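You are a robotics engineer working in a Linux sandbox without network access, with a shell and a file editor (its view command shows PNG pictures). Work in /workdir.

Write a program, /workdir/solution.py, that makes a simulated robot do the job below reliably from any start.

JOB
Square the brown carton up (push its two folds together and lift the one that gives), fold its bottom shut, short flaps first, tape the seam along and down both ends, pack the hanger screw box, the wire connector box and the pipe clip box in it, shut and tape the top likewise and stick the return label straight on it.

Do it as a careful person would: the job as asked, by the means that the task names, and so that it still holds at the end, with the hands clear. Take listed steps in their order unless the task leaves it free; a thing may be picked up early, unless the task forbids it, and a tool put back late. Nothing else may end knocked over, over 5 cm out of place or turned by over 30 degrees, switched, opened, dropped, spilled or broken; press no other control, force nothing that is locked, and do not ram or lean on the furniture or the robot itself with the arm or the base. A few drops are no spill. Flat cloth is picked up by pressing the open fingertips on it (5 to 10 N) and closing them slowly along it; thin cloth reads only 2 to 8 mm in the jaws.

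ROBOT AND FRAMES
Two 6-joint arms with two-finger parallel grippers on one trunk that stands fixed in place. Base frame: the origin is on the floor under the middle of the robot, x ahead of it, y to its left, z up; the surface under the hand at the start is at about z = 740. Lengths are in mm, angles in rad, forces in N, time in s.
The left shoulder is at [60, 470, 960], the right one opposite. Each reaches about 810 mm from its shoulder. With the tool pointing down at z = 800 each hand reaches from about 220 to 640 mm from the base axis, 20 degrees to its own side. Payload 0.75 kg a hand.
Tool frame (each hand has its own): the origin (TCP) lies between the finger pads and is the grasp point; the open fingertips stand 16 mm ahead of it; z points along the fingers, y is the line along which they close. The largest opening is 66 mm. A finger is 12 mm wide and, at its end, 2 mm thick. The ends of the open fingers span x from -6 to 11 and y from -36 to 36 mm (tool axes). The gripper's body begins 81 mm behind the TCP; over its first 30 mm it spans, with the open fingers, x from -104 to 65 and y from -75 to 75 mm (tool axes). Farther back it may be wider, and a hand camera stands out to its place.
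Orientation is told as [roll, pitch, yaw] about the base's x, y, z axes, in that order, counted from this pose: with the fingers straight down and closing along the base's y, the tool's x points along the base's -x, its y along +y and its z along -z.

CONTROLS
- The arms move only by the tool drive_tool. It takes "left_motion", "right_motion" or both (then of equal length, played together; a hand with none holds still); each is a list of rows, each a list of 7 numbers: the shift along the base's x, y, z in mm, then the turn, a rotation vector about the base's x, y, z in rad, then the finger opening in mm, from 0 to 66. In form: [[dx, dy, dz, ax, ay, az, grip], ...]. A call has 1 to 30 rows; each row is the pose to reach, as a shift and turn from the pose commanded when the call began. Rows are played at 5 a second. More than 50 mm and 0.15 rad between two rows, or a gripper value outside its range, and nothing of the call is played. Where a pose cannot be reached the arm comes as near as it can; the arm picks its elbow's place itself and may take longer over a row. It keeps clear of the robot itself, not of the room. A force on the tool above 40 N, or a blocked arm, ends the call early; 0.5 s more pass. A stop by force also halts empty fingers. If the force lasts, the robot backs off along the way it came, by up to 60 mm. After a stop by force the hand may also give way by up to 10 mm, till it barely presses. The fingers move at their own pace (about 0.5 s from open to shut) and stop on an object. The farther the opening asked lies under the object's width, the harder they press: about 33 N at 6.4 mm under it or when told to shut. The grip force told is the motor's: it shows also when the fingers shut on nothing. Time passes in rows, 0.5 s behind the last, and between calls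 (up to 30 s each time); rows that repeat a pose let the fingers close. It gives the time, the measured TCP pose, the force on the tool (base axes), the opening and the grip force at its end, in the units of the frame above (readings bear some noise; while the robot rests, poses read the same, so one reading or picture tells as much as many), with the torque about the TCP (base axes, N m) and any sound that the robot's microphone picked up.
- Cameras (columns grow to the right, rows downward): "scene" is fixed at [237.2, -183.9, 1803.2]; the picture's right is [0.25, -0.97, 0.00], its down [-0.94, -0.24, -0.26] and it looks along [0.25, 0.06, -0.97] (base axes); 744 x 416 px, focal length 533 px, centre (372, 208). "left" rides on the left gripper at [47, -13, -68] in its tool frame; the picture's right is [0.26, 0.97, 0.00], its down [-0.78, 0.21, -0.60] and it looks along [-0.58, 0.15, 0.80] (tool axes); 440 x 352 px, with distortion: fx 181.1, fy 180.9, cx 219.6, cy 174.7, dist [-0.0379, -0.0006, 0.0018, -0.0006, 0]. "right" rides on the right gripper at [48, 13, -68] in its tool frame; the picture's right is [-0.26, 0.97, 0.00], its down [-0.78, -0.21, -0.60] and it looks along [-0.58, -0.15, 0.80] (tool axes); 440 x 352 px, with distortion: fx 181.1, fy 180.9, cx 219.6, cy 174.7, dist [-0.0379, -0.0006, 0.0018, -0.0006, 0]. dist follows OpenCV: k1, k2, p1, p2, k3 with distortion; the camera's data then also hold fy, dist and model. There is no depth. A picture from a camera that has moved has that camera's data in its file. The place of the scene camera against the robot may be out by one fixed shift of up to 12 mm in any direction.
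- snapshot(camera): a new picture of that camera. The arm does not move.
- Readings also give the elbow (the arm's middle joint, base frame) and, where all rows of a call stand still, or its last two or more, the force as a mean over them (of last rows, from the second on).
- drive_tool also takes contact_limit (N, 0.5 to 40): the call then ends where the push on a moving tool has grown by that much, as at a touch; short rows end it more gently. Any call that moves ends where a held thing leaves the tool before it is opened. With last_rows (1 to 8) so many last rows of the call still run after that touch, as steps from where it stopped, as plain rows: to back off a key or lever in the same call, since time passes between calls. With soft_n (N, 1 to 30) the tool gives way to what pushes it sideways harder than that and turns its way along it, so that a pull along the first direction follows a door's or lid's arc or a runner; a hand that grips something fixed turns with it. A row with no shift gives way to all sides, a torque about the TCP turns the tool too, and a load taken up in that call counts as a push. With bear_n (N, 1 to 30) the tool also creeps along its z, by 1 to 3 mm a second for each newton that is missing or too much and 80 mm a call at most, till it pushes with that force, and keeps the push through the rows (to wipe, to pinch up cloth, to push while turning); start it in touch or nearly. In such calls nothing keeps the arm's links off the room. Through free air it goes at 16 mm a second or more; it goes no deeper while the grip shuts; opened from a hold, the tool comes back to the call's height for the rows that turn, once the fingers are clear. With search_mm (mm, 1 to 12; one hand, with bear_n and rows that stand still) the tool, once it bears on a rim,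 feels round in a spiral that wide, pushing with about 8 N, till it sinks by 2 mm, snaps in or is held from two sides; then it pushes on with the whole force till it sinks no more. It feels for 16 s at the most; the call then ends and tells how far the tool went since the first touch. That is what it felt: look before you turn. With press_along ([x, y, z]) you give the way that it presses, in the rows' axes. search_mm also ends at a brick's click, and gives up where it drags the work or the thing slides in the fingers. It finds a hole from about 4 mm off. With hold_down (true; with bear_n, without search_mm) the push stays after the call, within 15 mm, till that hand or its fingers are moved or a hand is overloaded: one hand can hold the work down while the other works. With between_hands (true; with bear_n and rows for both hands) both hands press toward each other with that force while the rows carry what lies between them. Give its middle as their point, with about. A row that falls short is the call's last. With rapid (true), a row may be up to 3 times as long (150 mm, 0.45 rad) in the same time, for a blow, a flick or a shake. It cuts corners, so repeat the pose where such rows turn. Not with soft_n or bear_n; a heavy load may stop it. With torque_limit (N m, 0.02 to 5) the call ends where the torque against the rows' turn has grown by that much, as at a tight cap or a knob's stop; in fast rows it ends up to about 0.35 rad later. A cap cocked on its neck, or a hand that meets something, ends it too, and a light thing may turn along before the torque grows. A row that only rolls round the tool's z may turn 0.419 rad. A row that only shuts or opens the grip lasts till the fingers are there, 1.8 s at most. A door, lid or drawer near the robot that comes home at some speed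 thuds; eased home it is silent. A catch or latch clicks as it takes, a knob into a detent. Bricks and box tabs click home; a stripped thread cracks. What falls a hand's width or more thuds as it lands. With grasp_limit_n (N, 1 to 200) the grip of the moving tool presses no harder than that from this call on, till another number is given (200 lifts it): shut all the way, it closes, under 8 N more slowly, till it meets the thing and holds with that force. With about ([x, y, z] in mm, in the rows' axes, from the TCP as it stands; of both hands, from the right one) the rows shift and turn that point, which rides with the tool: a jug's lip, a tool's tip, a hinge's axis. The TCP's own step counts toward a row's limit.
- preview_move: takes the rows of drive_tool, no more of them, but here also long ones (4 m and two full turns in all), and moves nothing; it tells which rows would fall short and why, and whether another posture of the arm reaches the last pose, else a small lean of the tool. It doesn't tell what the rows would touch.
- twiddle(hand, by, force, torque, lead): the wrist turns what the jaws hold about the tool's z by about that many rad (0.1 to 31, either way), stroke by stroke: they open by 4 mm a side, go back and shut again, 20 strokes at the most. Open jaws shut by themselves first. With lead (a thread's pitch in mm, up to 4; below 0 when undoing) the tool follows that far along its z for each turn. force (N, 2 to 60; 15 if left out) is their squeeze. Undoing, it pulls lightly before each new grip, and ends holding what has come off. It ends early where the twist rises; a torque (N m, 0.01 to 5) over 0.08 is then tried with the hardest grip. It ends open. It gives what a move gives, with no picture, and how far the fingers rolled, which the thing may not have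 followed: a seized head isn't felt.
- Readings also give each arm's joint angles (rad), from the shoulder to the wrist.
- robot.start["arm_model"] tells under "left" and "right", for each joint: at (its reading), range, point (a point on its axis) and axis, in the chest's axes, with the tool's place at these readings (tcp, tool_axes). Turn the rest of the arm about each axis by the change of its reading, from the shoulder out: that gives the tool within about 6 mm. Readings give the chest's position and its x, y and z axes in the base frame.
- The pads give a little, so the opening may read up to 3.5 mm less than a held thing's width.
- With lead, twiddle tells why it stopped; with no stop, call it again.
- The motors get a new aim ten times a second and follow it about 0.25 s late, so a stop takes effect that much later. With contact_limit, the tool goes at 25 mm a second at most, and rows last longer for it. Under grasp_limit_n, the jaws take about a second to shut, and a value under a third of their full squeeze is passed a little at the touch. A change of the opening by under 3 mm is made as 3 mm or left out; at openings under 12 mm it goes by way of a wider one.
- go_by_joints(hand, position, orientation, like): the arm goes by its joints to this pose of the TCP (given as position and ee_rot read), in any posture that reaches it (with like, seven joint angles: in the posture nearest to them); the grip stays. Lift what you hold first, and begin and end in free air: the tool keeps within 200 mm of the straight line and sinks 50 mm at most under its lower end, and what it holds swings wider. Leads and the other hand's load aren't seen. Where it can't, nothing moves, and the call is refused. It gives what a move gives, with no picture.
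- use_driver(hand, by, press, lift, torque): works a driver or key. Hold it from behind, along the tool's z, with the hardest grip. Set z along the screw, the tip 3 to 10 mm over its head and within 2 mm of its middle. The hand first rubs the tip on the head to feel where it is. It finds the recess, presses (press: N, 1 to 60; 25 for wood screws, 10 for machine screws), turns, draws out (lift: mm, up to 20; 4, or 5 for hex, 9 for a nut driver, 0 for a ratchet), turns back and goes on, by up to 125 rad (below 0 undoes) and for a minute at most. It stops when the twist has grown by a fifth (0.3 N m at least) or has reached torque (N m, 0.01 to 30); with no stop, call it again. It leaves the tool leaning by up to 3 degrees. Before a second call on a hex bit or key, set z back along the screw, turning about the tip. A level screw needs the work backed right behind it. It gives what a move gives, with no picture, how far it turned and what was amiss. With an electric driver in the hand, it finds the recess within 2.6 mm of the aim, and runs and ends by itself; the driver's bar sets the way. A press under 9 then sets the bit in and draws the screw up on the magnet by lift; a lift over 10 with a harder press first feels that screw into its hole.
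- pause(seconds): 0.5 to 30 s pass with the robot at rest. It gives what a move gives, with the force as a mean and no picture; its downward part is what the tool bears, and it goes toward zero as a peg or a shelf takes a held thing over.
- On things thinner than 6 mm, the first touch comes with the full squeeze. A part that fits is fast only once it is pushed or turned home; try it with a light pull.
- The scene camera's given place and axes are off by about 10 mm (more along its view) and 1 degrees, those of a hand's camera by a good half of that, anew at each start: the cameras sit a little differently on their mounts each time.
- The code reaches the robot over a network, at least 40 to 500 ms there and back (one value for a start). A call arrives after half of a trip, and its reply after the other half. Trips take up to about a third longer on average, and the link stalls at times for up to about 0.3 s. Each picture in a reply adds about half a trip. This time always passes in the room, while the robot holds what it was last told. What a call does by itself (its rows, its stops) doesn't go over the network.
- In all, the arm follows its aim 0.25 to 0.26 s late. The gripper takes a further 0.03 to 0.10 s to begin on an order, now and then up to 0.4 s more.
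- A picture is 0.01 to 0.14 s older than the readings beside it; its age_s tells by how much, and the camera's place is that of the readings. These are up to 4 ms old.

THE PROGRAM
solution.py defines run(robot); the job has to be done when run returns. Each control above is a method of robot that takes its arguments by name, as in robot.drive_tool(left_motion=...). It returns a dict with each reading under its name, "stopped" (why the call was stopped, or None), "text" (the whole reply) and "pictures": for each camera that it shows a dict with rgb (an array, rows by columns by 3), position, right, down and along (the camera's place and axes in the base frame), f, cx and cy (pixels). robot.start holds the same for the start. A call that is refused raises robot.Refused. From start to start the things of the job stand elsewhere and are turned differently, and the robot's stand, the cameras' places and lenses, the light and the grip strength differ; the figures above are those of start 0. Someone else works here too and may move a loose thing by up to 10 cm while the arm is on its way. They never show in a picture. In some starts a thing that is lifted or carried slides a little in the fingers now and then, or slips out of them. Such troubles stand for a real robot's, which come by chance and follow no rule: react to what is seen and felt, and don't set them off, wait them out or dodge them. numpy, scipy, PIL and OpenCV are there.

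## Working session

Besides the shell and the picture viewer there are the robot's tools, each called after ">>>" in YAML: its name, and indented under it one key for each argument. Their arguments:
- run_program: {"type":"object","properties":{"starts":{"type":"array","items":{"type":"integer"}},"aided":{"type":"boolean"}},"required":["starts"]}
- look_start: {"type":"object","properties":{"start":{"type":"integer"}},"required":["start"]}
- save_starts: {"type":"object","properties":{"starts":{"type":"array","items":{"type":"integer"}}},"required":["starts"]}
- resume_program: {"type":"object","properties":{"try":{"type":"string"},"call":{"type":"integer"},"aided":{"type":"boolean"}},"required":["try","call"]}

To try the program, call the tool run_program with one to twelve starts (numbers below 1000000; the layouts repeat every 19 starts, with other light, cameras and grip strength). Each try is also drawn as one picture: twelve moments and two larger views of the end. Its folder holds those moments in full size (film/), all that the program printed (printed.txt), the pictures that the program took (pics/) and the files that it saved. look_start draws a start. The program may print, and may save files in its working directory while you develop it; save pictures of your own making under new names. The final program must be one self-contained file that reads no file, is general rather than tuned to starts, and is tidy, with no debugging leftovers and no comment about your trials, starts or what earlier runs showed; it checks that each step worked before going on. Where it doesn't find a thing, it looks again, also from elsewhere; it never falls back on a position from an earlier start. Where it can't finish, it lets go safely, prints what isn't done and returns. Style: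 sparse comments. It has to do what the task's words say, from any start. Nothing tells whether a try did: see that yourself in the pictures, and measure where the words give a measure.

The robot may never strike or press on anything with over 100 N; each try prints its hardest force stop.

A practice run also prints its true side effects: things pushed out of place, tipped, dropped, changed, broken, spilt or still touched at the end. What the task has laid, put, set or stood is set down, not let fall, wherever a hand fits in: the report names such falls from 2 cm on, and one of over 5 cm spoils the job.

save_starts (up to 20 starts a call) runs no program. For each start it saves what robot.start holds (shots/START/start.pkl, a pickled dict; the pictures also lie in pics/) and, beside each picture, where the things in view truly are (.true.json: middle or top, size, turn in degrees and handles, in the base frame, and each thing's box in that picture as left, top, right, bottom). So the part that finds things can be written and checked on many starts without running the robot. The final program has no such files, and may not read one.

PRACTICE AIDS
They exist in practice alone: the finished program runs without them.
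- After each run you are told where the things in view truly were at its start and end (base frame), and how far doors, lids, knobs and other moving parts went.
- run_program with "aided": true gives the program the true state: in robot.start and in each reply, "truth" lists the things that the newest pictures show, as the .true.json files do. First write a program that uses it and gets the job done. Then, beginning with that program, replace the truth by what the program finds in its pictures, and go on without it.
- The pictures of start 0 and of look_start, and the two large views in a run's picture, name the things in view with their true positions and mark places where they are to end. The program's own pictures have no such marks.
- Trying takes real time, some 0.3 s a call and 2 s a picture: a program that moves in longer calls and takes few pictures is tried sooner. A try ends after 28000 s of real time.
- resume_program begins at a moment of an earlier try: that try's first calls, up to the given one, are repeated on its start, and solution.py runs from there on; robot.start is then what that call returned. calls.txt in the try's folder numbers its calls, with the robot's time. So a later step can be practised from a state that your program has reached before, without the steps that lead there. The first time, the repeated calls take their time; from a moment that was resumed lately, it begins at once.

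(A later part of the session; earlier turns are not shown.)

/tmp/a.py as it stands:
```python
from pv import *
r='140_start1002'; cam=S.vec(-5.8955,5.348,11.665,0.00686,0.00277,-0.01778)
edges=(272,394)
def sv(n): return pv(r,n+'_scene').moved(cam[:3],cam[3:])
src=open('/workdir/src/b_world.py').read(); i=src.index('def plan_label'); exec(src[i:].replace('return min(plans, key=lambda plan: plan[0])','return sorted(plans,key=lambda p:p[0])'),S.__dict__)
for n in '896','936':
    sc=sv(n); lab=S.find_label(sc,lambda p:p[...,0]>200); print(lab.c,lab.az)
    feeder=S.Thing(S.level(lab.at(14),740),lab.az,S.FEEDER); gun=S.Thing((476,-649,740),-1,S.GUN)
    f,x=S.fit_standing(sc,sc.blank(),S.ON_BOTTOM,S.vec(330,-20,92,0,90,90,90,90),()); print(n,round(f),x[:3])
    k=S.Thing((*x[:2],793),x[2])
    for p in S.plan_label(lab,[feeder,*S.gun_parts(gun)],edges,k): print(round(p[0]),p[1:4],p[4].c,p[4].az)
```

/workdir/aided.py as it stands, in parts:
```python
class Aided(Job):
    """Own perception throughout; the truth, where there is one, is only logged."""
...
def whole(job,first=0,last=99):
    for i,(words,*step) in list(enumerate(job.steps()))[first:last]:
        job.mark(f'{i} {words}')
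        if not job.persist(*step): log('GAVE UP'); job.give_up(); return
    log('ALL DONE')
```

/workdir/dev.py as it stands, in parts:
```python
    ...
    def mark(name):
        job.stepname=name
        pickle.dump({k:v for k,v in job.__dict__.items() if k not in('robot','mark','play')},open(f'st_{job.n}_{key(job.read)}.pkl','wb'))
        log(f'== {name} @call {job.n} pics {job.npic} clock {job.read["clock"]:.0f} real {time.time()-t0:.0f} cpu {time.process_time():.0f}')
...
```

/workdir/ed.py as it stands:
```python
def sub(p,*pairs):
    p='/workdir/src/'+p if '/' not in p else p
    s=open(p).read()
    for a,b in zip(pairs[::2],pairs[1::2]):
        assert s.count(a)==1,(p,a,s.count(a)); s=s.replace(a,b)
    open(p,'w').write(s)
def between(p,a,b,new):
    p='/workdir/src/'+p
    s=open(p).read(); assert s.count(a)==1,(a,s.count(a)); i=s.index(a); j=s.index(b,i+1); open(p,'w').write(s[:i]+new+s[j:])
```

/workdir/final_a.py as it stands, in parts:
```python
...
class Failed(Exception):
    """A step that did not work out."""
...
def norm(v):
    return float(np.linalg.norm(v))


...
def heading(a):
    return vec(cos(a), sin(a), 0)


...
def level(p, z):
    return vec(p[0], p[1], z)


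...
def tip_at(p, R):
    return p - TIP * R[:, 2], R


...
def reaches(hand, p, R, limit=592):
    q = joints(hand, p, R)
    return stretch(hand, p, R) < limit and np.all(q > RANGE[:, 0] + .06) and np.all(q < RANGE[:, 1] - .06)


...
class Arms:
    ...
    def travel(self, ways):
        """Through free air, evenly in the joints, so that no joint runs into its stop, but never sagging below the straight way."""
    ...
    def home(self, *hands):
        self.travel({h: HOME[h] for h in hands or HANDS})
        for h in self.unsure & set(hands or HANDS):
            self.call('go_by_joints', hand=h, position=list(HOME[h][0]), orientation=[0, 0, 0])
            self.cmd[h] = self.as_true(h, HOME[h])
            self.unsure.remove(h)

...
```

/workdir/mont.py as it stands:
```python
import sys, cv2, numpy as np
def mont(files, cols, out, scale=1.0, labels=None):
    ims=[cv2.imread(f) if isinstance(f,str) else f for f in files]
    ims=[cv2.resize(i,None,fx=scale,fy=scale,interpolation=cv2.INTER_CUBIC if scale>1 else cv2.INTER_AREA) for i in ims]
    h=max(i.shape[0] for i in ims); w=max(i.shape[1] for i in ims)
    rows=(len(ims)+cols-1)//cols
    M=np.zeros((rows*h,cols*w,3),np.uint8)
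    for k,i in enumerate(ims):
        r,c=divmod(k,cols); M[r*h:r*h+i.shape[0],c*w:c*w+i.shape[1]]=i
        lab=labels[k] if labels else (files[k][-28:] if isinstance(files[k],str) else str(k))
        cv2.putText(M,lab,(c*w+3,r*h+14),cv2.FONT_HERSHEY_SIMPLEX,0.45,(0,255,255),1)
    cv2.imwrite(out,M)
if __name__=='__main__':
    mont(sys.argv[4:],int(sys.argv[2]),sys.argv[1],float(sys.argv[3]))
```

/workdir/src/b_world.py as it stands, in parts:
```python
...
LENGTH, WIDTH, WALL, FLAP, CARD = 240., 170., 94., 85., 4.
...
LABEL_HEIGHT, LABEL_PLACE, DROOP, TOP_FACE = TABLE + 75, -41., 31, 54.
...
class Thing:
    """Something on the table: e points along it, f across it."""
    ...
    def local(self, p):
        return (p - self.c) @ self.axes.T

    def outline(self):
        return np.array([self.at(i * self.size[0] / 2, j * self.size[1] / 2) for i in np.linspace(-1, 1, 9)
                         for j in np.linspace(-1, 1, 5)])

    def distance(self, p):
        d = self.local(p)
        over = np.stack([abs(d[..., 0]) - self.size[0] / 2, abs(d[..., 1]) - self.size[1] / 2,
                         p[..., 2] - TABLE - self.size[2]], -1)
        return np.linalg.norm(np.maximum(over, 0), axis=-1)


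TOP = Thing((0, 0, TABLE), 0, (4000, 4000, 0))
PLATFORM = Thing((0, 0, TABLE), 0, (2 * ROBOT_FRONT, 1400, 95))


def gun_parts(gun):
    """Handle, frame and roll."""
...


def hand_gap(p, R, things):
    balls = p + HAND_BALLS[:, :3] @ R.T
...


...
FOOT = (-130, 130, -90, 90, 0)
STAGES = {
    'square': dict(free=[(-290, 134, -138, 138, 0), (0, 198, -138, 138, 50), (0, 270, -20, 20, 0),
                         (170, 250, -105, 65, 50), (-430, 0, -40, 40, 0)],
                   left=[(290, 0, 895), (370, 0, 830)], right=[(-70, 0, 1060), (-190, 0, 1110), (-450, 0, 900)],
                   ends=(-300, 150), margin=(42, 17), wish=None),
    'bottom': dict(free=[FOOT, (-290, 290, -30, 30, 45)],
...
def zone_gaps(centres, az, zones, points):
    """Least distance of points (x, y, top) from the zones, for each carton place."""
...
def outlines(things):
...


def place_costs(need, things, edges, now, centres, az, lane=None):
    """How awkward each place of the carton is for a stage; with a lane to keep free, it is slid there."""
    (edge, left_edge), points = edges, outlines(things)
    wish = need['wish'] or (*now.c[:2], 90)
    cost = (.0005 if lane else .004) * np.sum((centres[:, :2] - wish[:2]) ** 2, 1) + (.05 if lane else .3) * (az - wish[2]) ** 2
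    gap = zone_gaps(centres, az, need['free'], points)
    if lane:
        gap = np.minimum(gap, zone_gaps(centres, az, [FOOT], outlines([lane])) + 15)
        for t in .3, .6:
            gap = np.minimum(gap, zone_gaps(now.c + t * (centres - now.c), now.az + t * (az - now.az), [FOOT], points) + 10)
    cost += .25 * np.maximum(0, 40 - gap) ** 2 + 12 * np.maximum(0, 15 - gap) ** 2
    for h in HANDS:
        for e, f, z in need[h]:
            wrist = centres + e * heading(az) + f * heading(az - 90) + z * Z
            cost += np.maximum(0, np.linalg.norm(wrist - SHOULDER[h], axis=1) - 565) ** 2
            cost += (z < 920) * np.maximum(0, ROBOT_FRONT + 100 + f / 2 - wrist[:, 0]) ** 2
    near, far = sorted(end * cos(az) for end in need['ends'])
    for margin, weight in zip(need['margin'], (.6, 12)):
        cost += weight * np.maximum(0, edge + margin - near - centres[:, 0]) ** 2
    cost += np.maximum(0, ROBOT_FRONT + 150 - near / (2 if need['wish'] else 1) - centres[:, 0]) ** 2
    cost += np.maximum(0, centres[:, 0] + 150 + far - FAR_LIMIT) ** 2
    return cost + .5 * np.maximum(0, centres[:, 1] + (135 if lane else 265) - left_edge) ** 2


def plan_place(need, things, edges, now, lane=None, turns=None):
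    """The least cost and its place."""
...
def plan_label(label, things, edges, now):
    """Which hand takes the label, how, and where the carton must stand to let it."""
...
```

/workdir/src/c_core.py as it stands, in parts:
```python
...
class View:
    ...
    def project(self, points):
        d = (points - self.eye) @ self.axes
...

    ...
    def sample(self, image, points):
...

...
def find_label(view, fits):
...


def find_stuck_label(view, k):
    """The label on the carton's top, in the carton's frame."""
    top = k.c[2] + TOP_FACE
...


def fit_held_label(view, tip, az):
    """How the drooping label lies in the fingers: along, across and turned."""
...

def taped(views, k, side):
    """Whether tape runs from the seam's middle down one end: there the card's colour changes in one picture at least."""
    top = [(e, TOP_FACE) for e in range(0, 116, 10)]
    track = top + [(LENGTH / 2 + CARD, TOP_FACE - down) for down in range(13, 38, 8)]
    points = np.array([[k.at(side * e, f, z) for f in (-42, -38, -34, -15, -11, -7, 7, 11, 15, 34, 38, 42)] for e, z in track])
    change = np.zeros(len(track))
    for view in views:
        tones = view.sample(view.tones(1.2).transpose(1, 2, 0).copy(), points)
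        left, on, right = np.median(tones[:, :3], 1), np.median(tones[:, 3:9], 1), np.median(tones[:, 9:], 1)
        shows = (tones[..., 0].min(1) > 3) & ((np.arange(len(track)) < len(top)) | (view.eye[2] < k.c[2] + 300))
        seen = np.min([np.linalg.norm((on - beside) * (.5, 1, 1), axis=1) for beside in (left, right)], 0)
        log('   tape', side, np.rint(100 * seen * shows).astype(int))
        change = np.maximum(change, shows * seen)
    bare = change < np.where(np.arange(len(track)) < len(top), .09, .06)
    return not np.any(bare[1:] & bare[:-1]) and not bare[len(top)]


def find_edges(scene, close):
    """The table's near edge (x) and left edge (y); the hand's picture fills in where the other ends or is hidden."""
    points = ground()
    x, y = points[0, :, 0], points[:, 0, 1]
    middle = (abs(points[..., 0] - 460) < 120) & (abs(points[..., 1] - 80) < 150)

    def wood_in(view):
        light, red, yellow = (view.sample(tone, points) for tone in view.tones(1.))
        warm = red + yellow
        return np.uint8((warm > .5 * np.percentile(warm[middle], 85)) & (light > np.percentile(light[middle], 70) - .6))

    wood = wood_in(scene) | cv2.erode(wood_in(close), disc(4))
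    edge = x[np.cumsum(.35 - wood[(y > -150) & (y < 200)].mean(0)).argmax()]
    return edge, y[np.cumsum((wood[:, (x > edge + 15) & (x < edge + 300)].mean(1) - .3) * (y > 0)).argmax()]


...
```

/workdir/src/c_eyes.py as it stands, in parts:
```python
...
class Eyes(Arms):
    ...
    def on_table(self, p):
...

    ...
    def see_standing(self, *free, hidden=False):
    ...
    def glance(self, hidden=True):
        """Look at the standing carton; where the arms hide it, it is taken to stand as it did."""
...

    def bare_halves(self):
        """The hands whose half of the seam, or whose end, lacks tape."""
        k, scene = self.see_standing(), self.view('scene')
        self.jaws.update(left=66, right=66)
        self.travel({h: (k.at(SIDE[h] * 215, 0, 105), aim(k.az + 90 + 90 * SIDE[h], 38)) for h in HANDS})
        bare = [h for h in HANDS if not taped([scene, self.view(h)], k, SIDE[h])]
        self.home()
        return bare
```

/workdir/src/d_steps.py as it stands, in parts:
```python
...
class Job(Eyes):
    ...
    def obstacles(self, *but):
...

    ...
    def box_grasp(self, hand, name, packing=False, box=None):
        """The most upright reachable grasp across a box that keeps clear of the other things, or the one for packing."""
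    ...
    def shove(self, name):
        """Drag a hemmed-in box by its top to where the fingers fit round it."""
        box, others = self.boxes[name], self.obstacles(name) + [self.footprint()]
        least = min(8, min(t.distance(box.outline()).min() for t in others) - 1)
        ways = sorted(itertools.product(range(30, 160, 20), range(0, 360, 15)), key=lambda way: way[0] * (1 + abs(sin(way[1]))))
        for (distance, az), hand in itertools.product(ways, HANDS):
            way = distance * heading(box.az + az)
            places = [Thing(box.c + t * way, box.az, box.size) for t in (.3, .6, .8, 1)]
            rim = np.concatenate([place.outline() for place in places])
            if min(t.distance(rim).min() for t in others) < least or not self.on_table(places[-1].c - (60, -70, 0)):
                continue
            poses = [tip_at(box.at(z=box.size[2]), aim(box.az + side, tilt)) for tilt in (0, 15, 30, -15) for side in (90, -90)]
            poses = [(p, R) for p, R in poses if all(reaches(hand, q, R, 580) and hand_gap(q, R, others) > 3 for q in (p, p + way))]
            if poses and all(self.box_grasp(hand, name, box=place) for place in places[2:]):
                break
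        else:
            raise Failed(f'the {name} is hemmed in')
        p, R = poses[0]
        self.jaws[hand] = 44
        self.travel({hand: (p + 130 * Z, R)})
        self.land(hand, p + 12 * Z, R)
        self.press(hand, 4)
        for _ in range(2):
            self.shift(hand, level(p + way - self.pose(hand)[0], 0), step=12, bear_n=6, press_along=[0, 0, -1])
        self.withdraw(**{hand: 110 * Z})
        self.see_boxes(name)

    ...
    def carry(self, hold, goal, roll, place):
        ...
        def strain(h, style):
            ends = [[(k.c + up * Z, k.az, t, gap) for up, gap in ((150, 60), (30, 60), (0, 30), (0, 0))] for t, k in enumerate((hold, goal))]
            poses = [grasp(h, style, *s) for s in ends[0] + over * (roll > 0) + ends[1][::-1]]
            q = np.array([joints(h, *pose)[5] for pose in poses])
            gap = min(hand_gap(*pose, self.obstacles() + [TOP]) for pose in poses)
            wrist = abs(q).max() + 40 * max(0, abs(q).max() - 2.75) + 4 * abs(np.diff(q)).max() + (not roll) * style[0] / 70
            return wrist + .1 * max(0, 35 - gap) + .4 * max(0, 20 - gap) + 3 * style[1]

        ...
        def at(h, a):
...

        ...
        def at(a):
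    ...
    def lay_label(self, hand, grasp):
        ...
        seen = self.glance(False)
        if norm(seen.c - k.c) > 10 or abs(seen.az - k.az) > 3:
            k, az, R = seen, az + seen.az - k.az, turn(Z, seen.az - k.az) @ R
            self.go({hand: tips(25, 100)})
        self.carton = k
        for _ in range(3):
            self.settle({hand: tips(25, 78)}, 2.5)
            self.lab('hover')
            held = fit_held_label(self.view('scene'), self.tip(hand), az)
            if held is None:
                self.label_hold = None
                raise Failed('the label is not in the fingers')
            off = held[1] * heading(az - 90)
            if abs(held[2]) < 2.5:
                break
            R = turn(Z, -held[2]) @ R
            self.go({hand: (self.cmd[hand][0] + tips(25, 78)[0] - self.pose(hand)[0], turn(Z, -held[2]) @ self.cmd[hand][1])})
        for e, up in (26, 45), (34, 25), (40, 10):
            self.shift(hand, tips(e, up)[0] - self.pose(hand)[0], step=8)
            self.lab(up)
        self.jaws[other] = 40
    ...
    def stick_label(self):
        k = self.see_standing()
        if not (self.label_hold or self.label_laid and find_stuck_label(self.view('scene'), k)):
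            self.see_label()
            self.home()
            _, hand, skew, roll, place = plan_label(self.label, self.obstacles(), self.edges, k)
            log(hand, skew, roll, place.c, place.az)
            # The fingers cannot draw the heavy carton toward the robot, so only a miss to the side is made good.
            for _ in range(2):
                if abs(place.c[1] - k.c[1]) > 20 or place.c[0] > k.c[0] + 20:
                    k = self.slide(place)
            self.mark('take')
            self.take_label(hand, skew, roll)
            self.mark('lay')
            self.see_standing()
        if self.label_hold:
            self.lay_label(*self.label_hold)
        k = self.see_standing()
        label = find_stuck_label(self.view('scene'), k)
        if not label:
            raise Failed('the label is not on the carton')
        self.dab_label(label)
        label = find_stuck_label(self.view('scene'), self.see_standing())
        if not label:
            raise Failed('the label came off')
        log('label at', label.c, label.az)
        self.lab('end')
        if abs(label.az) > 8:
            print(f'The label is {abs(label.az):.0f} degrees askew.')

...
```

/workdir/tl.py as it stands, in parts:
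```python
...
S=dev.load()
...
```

View /workdir/v/a.png

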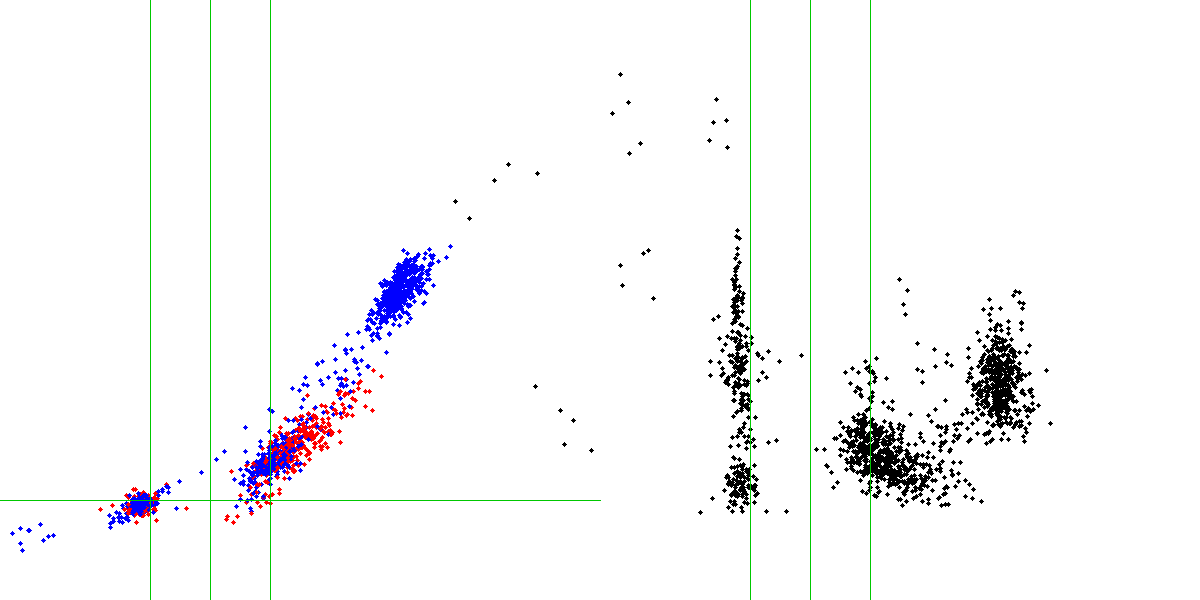

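```bash
cd /workdir && ls runs/140_start1011/pics | grep scene.png | head -48 | tr '\n' ' '; python3 mont.py v/a.png 5 0.52 $(ls runs/140_start1011/pics/*scene.png | sed -n '5,39p')
```

```text
000_scene.png 002_scene.png 024_scene.png 028_scene.png 029_scene.png 1007_scene.png 1008_scene.png 1035_scene.png 1036_scene.png 131_scene.png 133_scene.png 137_scene.png 139_scene.png 141_scene.png 145_scene.png 147_scene.png 151_scene.png 153_scene.png 155_scene.png 159_scene.png 161_scene.png 165_scene.png 167_scene.png 169_scene.png 173_scene.png 175_scene.png 179_scene.png 181_scene.png 183_scene.png 187_scene.png 189_scene.png 193_scene.png 195_scene.png 199_scene.png 203_scene.png 239_scene.png 243_scene.png 279_scene.png 283_scene.png 323_scene.png 325_scene.png 329_scene.png 331_scene.png 333_scene.png 337_scene.png 339_scene.png 343_scene.png 345_scene.png 
```

```bash
cd /workdir && P=runs/140_start1011/pics; python3 mont.py v/a.png 4 0.62 $(for n in 028 131 145 159 173 187 199 203 239 243 279 283 323 337 351; do ls $P/${n}_scene.png 2>/dev/null; done); ls $P | grep scene.png | sed -n '49,70p' | tr '\n' ' '
```

```text
347_scene.png 351_scene.png 353_scene.png 357_scene.png 359_scene.png 361_scene.png 365_scene.png 367_scene.png 371_scene.png 373_scene.png 375_scene.png 379_scene.png 382_scene.png 415_scene.png 431_scene.png 433_scene.png 440_scene.png 441_scene.png 466_scene.png 486_scene.png 517_scene.png 528_scene.png 
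```

View /workdir/v/a.png

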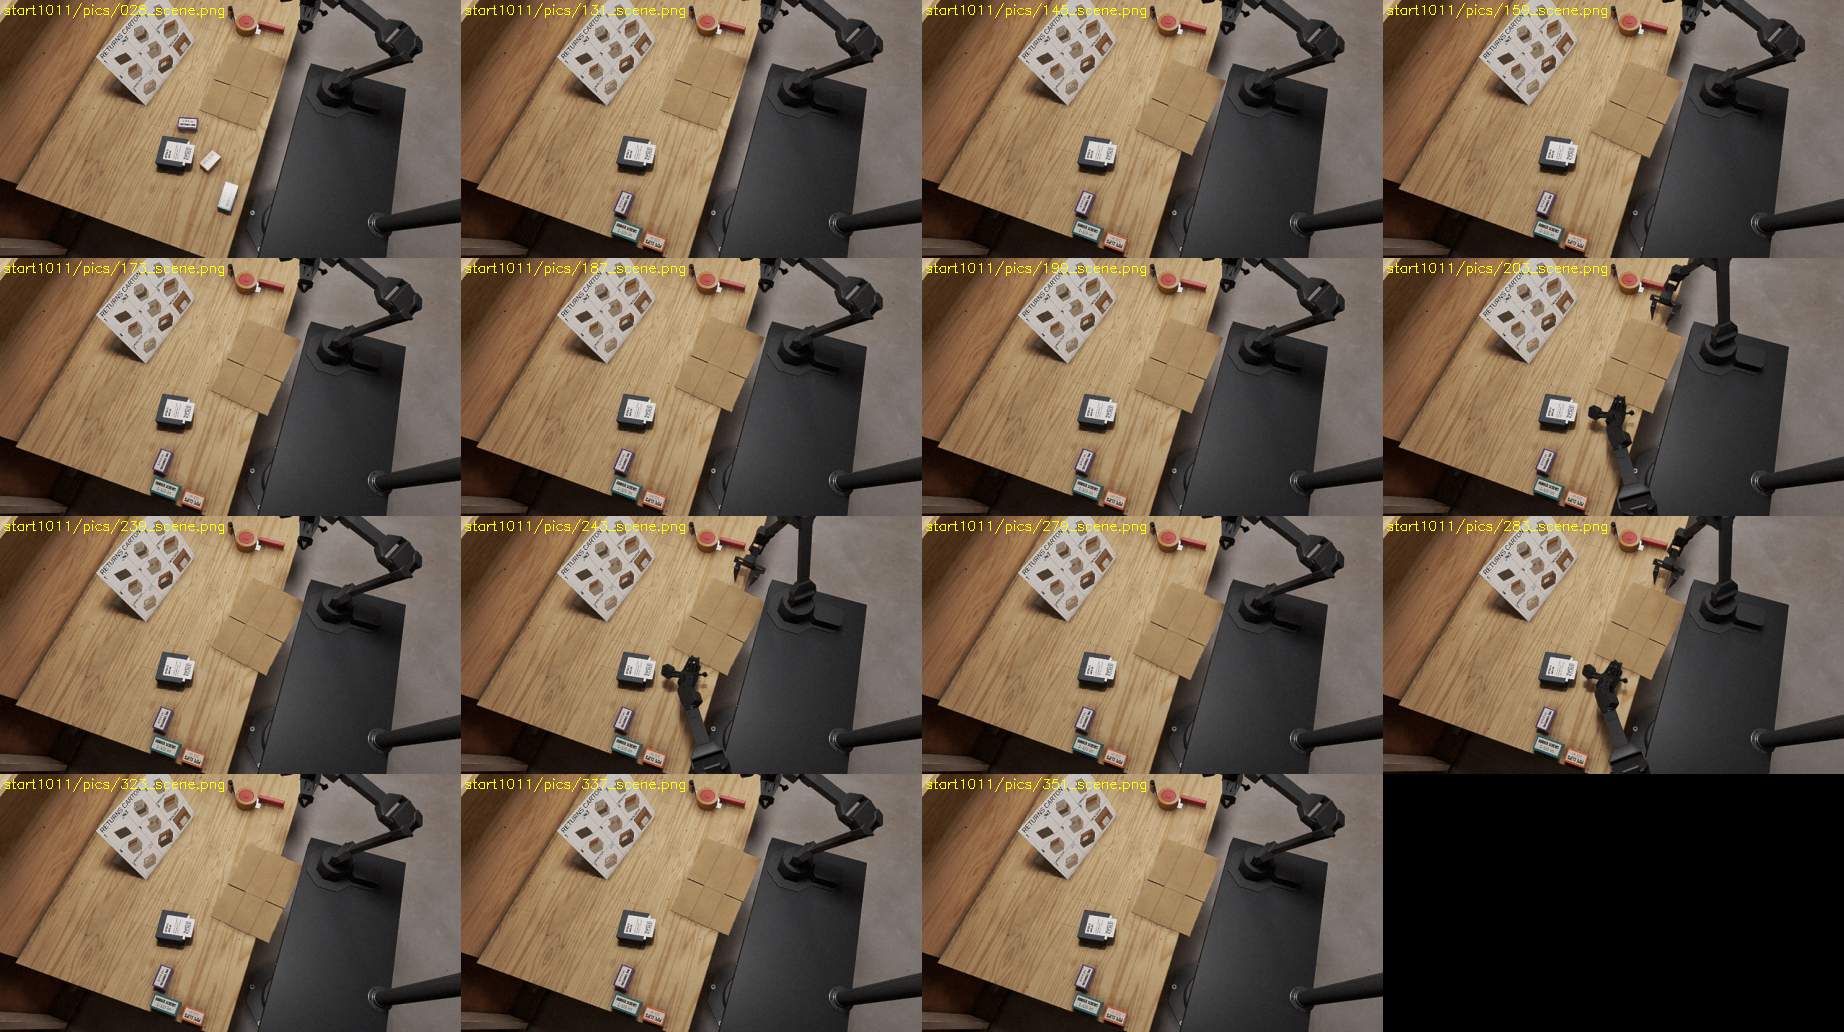

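```bash
cd /workdir && cp -r src src_bak_0540 && cat > /tmp/e1.py <<'E'
from ed import *
between('c_core.py','def taped(','def find_edges','''def taped(scene, close, k, side):
    """Whether tape runs from the seam's middle down one end: it changes the top's colour and reddens the wall."""
    points = np.array([[k.at(side * e, f, TOP_FACE) for f in (-42, -38, -34, -15, -11, -7, 7, 11, 15, 34, 38, 42)] for e in range(0, 116, 10)])
    change = np.zeros(len(points))
    for view in scene, close:
        tones = view.sample(view.tones(1.2).transpose(1, 2, 0).copy(), points)
        left, on, right = np.median(tones[:, :3], 1), np.median(tones[:, 3:9], 1), np.median(tones[:, 9:], 1)
        seen = np.min([np.linalg.norm((on - beside) * (.5, 1, 1), axis=1) for beside in (left, right)], 0)
        change = np.maximum(change, (tones[..., 0].min(1) > 3) * seen)
    points = np.array([[k.at(side * (LENGTH / 2 + CARD), f, TOP_FACE - down) for f in range(-46, 46)] for down in range(9, 41)])
    bands = close.sample(close.rgb, points).reshape(4, 8, -1, 3)
    left, on, right = (np.log(bands[:, :, a:b].mean((1, 2)) + 2) @ (1, -1, 0) for a, b in ((0, 14), (31, 61), (78, 92)))
    log('   tape', side, np.rint(100 * change).astype(int), np.rint(100 * (on - np.maximum(left, right))).astype(int))
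    bare = np.r_[change < .09, on - np.maximum(left, right) < .04]
    return not np.any(bare[1:] & bare[:-1]) and not bare[len(change)]


''')
sub('c_eyes.py','taped([scene, self.view(h)], k, SIDE[h])','taped(scene, self.view(h), k, SIDE[h])',
'''    def bare_halves(self):''','''    def views_of(self, spot, hand):
        """Pictures of a spot over the carton: the scene camera's if it lies well within that, then one from a hand."""
        scene = self.view('scene')
        if np.all(abs(scene.project(spot) - scene.centre) < scene.centre - 50 * scene.focal / norm(spot - scene.eye)):
            yield scene
        R = aim(self.carton.az + 90 + 90 * SIDE[hand], 30)
        self.jaws[hand] = 66
        self.travel({hand: (spot - 160 * R[:, 2], R)})
        yield self.view(hand)

    def see_held_label(self, hand, az):
        tip = self.tip(hand)
        fits = (fit_held_label(view, tip, az) for view in self.views_of(tip + 42 * heading(az) - 25 * Z, HANDS[hand == 'left']))
        return next((fit for fit in fits if fit is not None), None)

    def see_stuck_label(self):
        k = self.see_standing()
        views = self.views_of(k.at(0, LABEL_PLACE, TOP_FACE), HANDS[int(k.c[1] < 80)])
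        label = next(filter(None, (find_stuck_label(view, k) for view in views)), None)
        self.home()
        return label

    def bare_halves(self):''')
sub('b_world.py','''        return np.linalg.norm(np.maximum(over, 0), axis=-1)

''','''        return np.linalg.norm(np.maximum(over, 0), axis=-1)

    def gap(self, other):
        """Room to another thing on the table; below zero where they overlap."""
        return (abs(self.local(other.outline())[:, :2]) - vec(*self.size[:2]) / 2).max(1).min()

''','''    gap = zone_gaps(centres, az, need['free'], points)
    if lane:
        gap = np.minimum(gap, zone_gaps(centres, az, [FOOT], outlines([lane])) + 15)
        for t in .3, .6:
            gap = np.minimum(gap, zone_gaps(now.c + t * (centres - now.c), now.az + t * (az - now.az), [FOOT], points) + 10)
    cost += .25 * np.maximum(0, 40 - gap) ** 2 + 12 * np.maximum(0, 15 - gap) ** 2
''','''    gaps = [zone_gaps(centres, az, need['free'], points)]
    if lane:
        way = [zone_gaps(now.c + t * (centres - now.c), now.az + t * (az - now.az), [FOOT], points) for t in (0, .3, .6)]
        gaps = [np.minimum(gaps[0], np.minimum(*way[1:]) + np.maximum(10, 10 - way[0])), zone_gaps(centres, az, [FOOT], outlines([lane])) + 15]
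    cost += sum(.25 * np.maximum(0, 40 - gap) ** 2 + 12 * np.maximum(0, 15 - gap) ** 2 for gap in gaps)
''')
between('d_steps.py','        least = min(8, min(t.distance(box.outline())','        self.travel({hand: (p + 130 * Z, R)})','''        ways = sorted(itertools.product(range(30, 160, 20), range(0, 360, 15)), key=lambda way: way[0] * (1 + abs(sin(way[1]))))
        touches = [(*tip_at(box.at(e, z=box.size[2]), aim(box.az + side, tilt)), 24 if e or side % 180 == 0 else 44)
                   for e in (0, -22, 22) for tilt in (0, 15, 30, -15, 45) for side in (90, -90, 0, 180)]
        touches = [touch for touch in touches if hand_gap(*touch[:2], others) > 3]
        for (distance, az), hand in itertools.product(ways, HANDS):
            way = distance * heading(box.az + az)
            places = [Thing(box.c + t * way, box.az, box.size) for t in (.3, .6, .8, 1)]
            if any(t.gap(place) < min(8, t.gap(box) - 1) for t in others for place in places) or not self.on_table(places[-1].c - (60, -70, 0)):
                continue
            touch = next(((p, R, width) for p, R, width in touches if (p + TIP * R[:, 2] - box.c) @ way > -1
                          and reaches(hand, p, R, 580) and reaches(hand, p + way, R, 580) and hand_gap(p + way, R, others) > 3), None)
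            if touch and all(self.box_grasp(hand, name, box=place) for place in places[2:]):
                break
        else:
            raise Failed(f'the {name} is hemmed in')
        p, R, self.jaws[hand] = touch
''')
sub('d_steps.py','''            gap = min(hand_gap(*pose, self.obstacles() + [TOP]) for pose in poses)''','''            gap = min(hand_gap(*pose, self.obstacles() + [TOP] + [PLATFORM] * (not roll)) for pose in poses)''',
'''            held = fit_held_label(self.view('scene'), self.tip(hand), az)
            if held is None:
                self.label_hold = None
                raise Failed('the label is not in the fingers')
''','''            held = self.see_held_label(hand, az)
            if held is None and find_label(self.view('scene'), self.on_table):
                self.label_hold = None
                raise Failed('the fingers missed the label')
            if held is None:
                break
''','''        k = self.see_standing()
        if not (self.label_hold or self.label_laid and find_stuck_label(self.view('scene'), k)):
''','''        k = self.see_standing()
        if not (self.label_hold or self.label_laid and self.see_stuck_label()):
''','''        k = self.see_standing()
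        label = find_stuck_label(self.view('scene'), k)
        if not label:
''','''        label = self.see_stuck_label()
        if not label:
''','''        label = find_stuck_label(self.view('scene'), self.see_standing())
''','''        label = self.see_stuck_label()
''','''            self.mark('lay')
            self.see_standing()
''','''            self.mark('lay')
            self.glance(False)
''')
E
PYTHONPATH=.:$PYTHONPATH python3 /tmp/e1.py && PYTHONPATH=.:$PYTHONPATH python3 /tmp/a.py && cat > /tmp/c.py <<'E'
from tsq import *
S.I=lambda v:'('+','.join('%.0f'%x for x in v)+')'
import importlib,types,glob
O=types.ModuleType('o')
for f in sorted(glob.glob('/workdir/src_bak_0540/[a-z]_*.py')): exec(compile(open(f).read(),f,'exec'),O.__dict__)
for s in range(19):
    edges,k,lab,feeder,gun=scene(s); things=[feeder,*S.gun_parts(gun)]
    p=S.plan_place(S.STAGES['top'],things,edges,k)[1]; txt=f'{s} top {S.I(p.c[:2])}{p.az}'
    for dx in 0,20:
      for M in O,S:
        r=M.plan_label(lab,things,edges,S.Thing(p.c+(dx,0,793),p.az+3)); txt+=f' | {r[0]:.0f} {r[1][0]}{r[2]},{r[3]} {S.I(r[4].c[:2])}{r[4].az}'
    print(txt)
E
PYTHONPATH=.:$PYTHONPATH python3 /tmp/c.py
```

```text
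[504.6  -6.3 815. ] 31.425701072407215
896 3085 [360.2 -32.2  91.6]
491 ('right', 0, 90) [350. 170.   0.] 90
506 ('right', 0, -90) [345. 190.   0.] 90
553 ('right', -15, -90) [345. 210.   0.] 90
626 ('right', 30, 90) [350. 170.   0.] 90
626 ('right', 30, -90) [350. 170.   0.] 90
667 ('right', -30, -90) [345. 230.   0.] 90
1151 ('left', -30, 90) [345. 170.   0.] 90
2527 ('right', -15, 90) [350. 170.   0.] 90
2641 ('right', -30, 90) [345. 190.   0.] 90
3075 ('left', -30, -90) [ 370. -230.    0.] 100
[502.4  -5.8 815. ] 30.338335782081078
936 3228 [305.8  30.8 108.3]
1248 ('right', 0, 90) [345. 200.   0.] 90
1248 ('right', 0, -90) [345. 200.   0.] 90
2372 ('left', -30, 90) [330. 170.   0.] 90
2764 ('left', -30, -90) [ 370. -230.    0.] 100
3281 ('right', -15, 90) [345. 200.   0.] 90
3333 ('right', -15, -90) [345. 200.   0.] 90
3383 ('right', -30, 90) [345. 200.   0.] 90
3419 ('right', 30, 90) [345. 200.   0.] 90
3419 ('right', 30, -90) [345. 200.   0.] 90
3576 ('right', -30, -90) [340. 210.   0.] 90
0 top (395,10)90 | 47 r15,90 (395,170)90 | 47 r15,90 (395,170)90 | 47 r15,90 (415,170)90 | 47 r15,90 (415,170)90
1 top (390,0)90 | 40 l0,-90 (370,-200)90 | 41 l0,-90 (370,-200)90 | 41 l0,-90 (370,-200)90 | 41 l0,-90 (370,-200)90
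2 top (370,0)95 | 37 l-15,-90 (370,-80)100 | 37 l-15,-90 (370,-80)100 | 37 l-15,-90 (370,-80)100 | 37 l-15,-90 (370,-80)100
3 top (390,0)90 | 31 r0,90 (455,170)90 | 32 r0,90 (455,170)90 | 30 r0,90 (455,170)90 | 31 r0,90 (455,170)90
4 top (380,-20)90 | 322 r15,90 (370,120)90 | 322 r15,90 (370,120)90 | 323 r15,90 (370,120)90 | 323 r15,90 (370,120)90
5 top (415,10)90 | 12 l0,-90 (420,-140)90 | 12 l0,-90 (420,-140)90 | 12 l0,-90 (430,-140)90 | 12 l0,-90 (430,-140)90
6 top (350,50)95 | 4 r0,90 (350,90)90 | 4 r0,90 (350,90)90 | 5 r0,90 (365,110)90 | 5 r0,90 (365,110)90
7 top (355,-20)95 | 44 r15,90 (355,100)90 | 44 r15,90 (355,100)90 | 44 r15,90 (360,100)90 | 44 r15,90 (360,100)90
8 top (365,0)90 | 763 r0,90 (390,230)90 | 774 r0,90 (390,230)90 | 2500 l0,-90 (370,-270)90 | 785 l0,-90 (390,-260)90
9 top (385,0)90 | 13 l0,-90 (385,-160)90 | 13 l0,-90 (385,-160)90 | 55 l0,-90 (380,-150)90 | 56 l0,-90 (380,-160)90
10 top (385,0)90 | 17 l0,-90 (380,-180)90 | 17 l0,-90 (380,-180)90 | 66 l0,-90 (375,-150)90 | 67 l0,-90 (375,-160)90
11 top (420,10)90 | 8 l0,-90 (435,-110)90 | 8 l0,-90 (435,-110)90 | 8 l0,-90 (440,-110)90 | 8 l0,-90 (440,-110)90
12 top (385,0)90 | 20 r0,90 (380,200)90 | 20 r0,90 (380,200)90 | 36 l0,-90 (375,-240)90 | 36 l0,-90 (375,-240)90
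13 top (390,0)90 | 18 r0,90 (370,180)90 | 18 r0,90 (370,180)90 | 19 r0,90 (370,180)90 | 19 r0,90 (370,180)90
14 top (335,-40)95 | 1365 r0,90 (335,160)90 | 1365 r0,90 (335,160)90 | 3424 l-30,-90 (355,-230)100 | 1660 r0,90 (335,160)90
15 top (390,0)90 | 52 l-15,-90 (365,-170)90 | 52 l-15,-90 (365,-170)90 | 53 l-15,-90 (365,-170)90 | 53 l-15,-90 (365,-170)90
16 top (350,-20)95 | 46 l0,-90 (350,-250)90 | 46 l0,-90 (350,-250)90 | 149 l0,-90 (350,-280)90 | 81 l0,-90 (350,-240)90
17 top (390,0)90 | 21 r0,90 (380,200)90 | 21 r0,90 (380,200)90 | 52 l0,-90 (380,-230)90 | 53 l0,-90 (375,-240)90
18 top (415,10)90 | 12 l0,-90 (420,-140)90 | 12 l0,-90 (420,-140)90 | 12 l0,-90 (430,-140)90 | 12 l0,-90 (430,-140)90
```

```bash
cd /workdir && cat > /tmp/d.py <<'E'
from tsq import *
import time
class J(S.Job):
    def __init__(s): pass
    def travel(s,w): print(w['left' if 'left' in w else 'right'],list(w),s.jaws); raise SystemExit
def tr(name,c,az):
    j=J(); j.edges=(232,356); lab=S.Thing((523,-16,815),1); j.feeder=S.Thing(S.level(lab.at(14),740),1,S.FEEDER); j.gun=S.Thing((460,-780,740),12,S.GUN); j.carton=S.Thing((427,-261,744),91)
    j.boxes={name:S.Thing((*c,740),az,S.BOXES[name])}; j.jaws={}
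    print(c,az,'grasp',[bool(j.box_grasp(h,name)) for h in S.HANDS],end=' '); t=time.time()
    try: j.shove(name)
    except SystemExit: pass
    except S.Failed as e: print(e)
    print('  %.1f s'%(time.time()-t))
src=open('src/d_steps.py').read()
J.travel=lambda s,w:(print(list(w),w[list(w)[0]][0],s.jaws,sys._getframe(1).f_locals['way']),exit())
import sys
for c,az in ((441,-20),49),((435,-20),90),((425,-10),0),((540,75),0),((540,90),90),((560,-103),0),((450,-90),0): tr('pipe clip box',c,az)
E
PYTHONPATH=.:$PYTHONPATH python3 /tmp/d.py; cat > cfg.py <<'E'
exec(open('/workdir/aided.py').read())
def views_of(self, spot, hand):
    R = aim(self.carton.az + 90 + 90 * SIDE[hand], 30)
    self.jaws[hand] = 66
    self.travel({hand: (spot - 160 * R[:, 2], R)})
    yield self.view(hand)
    log('SCENE FALLBACK')
    yield self.view('scene')
Aided.views_of=views_of
def main(s):
    s.watch=1
    whole(s,int(s.stepname[0]) if s.stepname[:1].isdigit() else 0)
E
```

```text
(441, -20) 49 grasp [False, False] ['right'] [423.4 -33.9 921.5] {'right': 24} [-19.7 -22.6   0. ]
  0.1 s
(435, -20) 90 grasp [False, False] ['left'] [427.  -20.  919.9] {'left': 44} [-29.    7.8   0. ]
  0.6 s
(425, -10) 0 grasp [True, True] ['left'] [420.9 -10.  921.5] {'left': 24} [-30.   0.   0.]
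  0.0 s
(540, 75) 0 grasp [False, False] ['left'] [540.   83.  919.9] {'left': 44} [15. 26.  0.]
  0.3 s
(540, 90) 90 grasp [True, False] ['left'] [540.   94.1 921.5] {'left': 24} [ 0. 30.  0.]
  0.0 s
(560, -103) 0 grasp [False, False] ['right'] [ 560.  -111.   919.9] {'right': 44} [-130.    0.    0.]
  0.9 s
(450, -90) 0 grasp [False, True] ['right'] [450. -90. 922.] {'right': 24} [-30.   0.   0.]
  0.1 s
```

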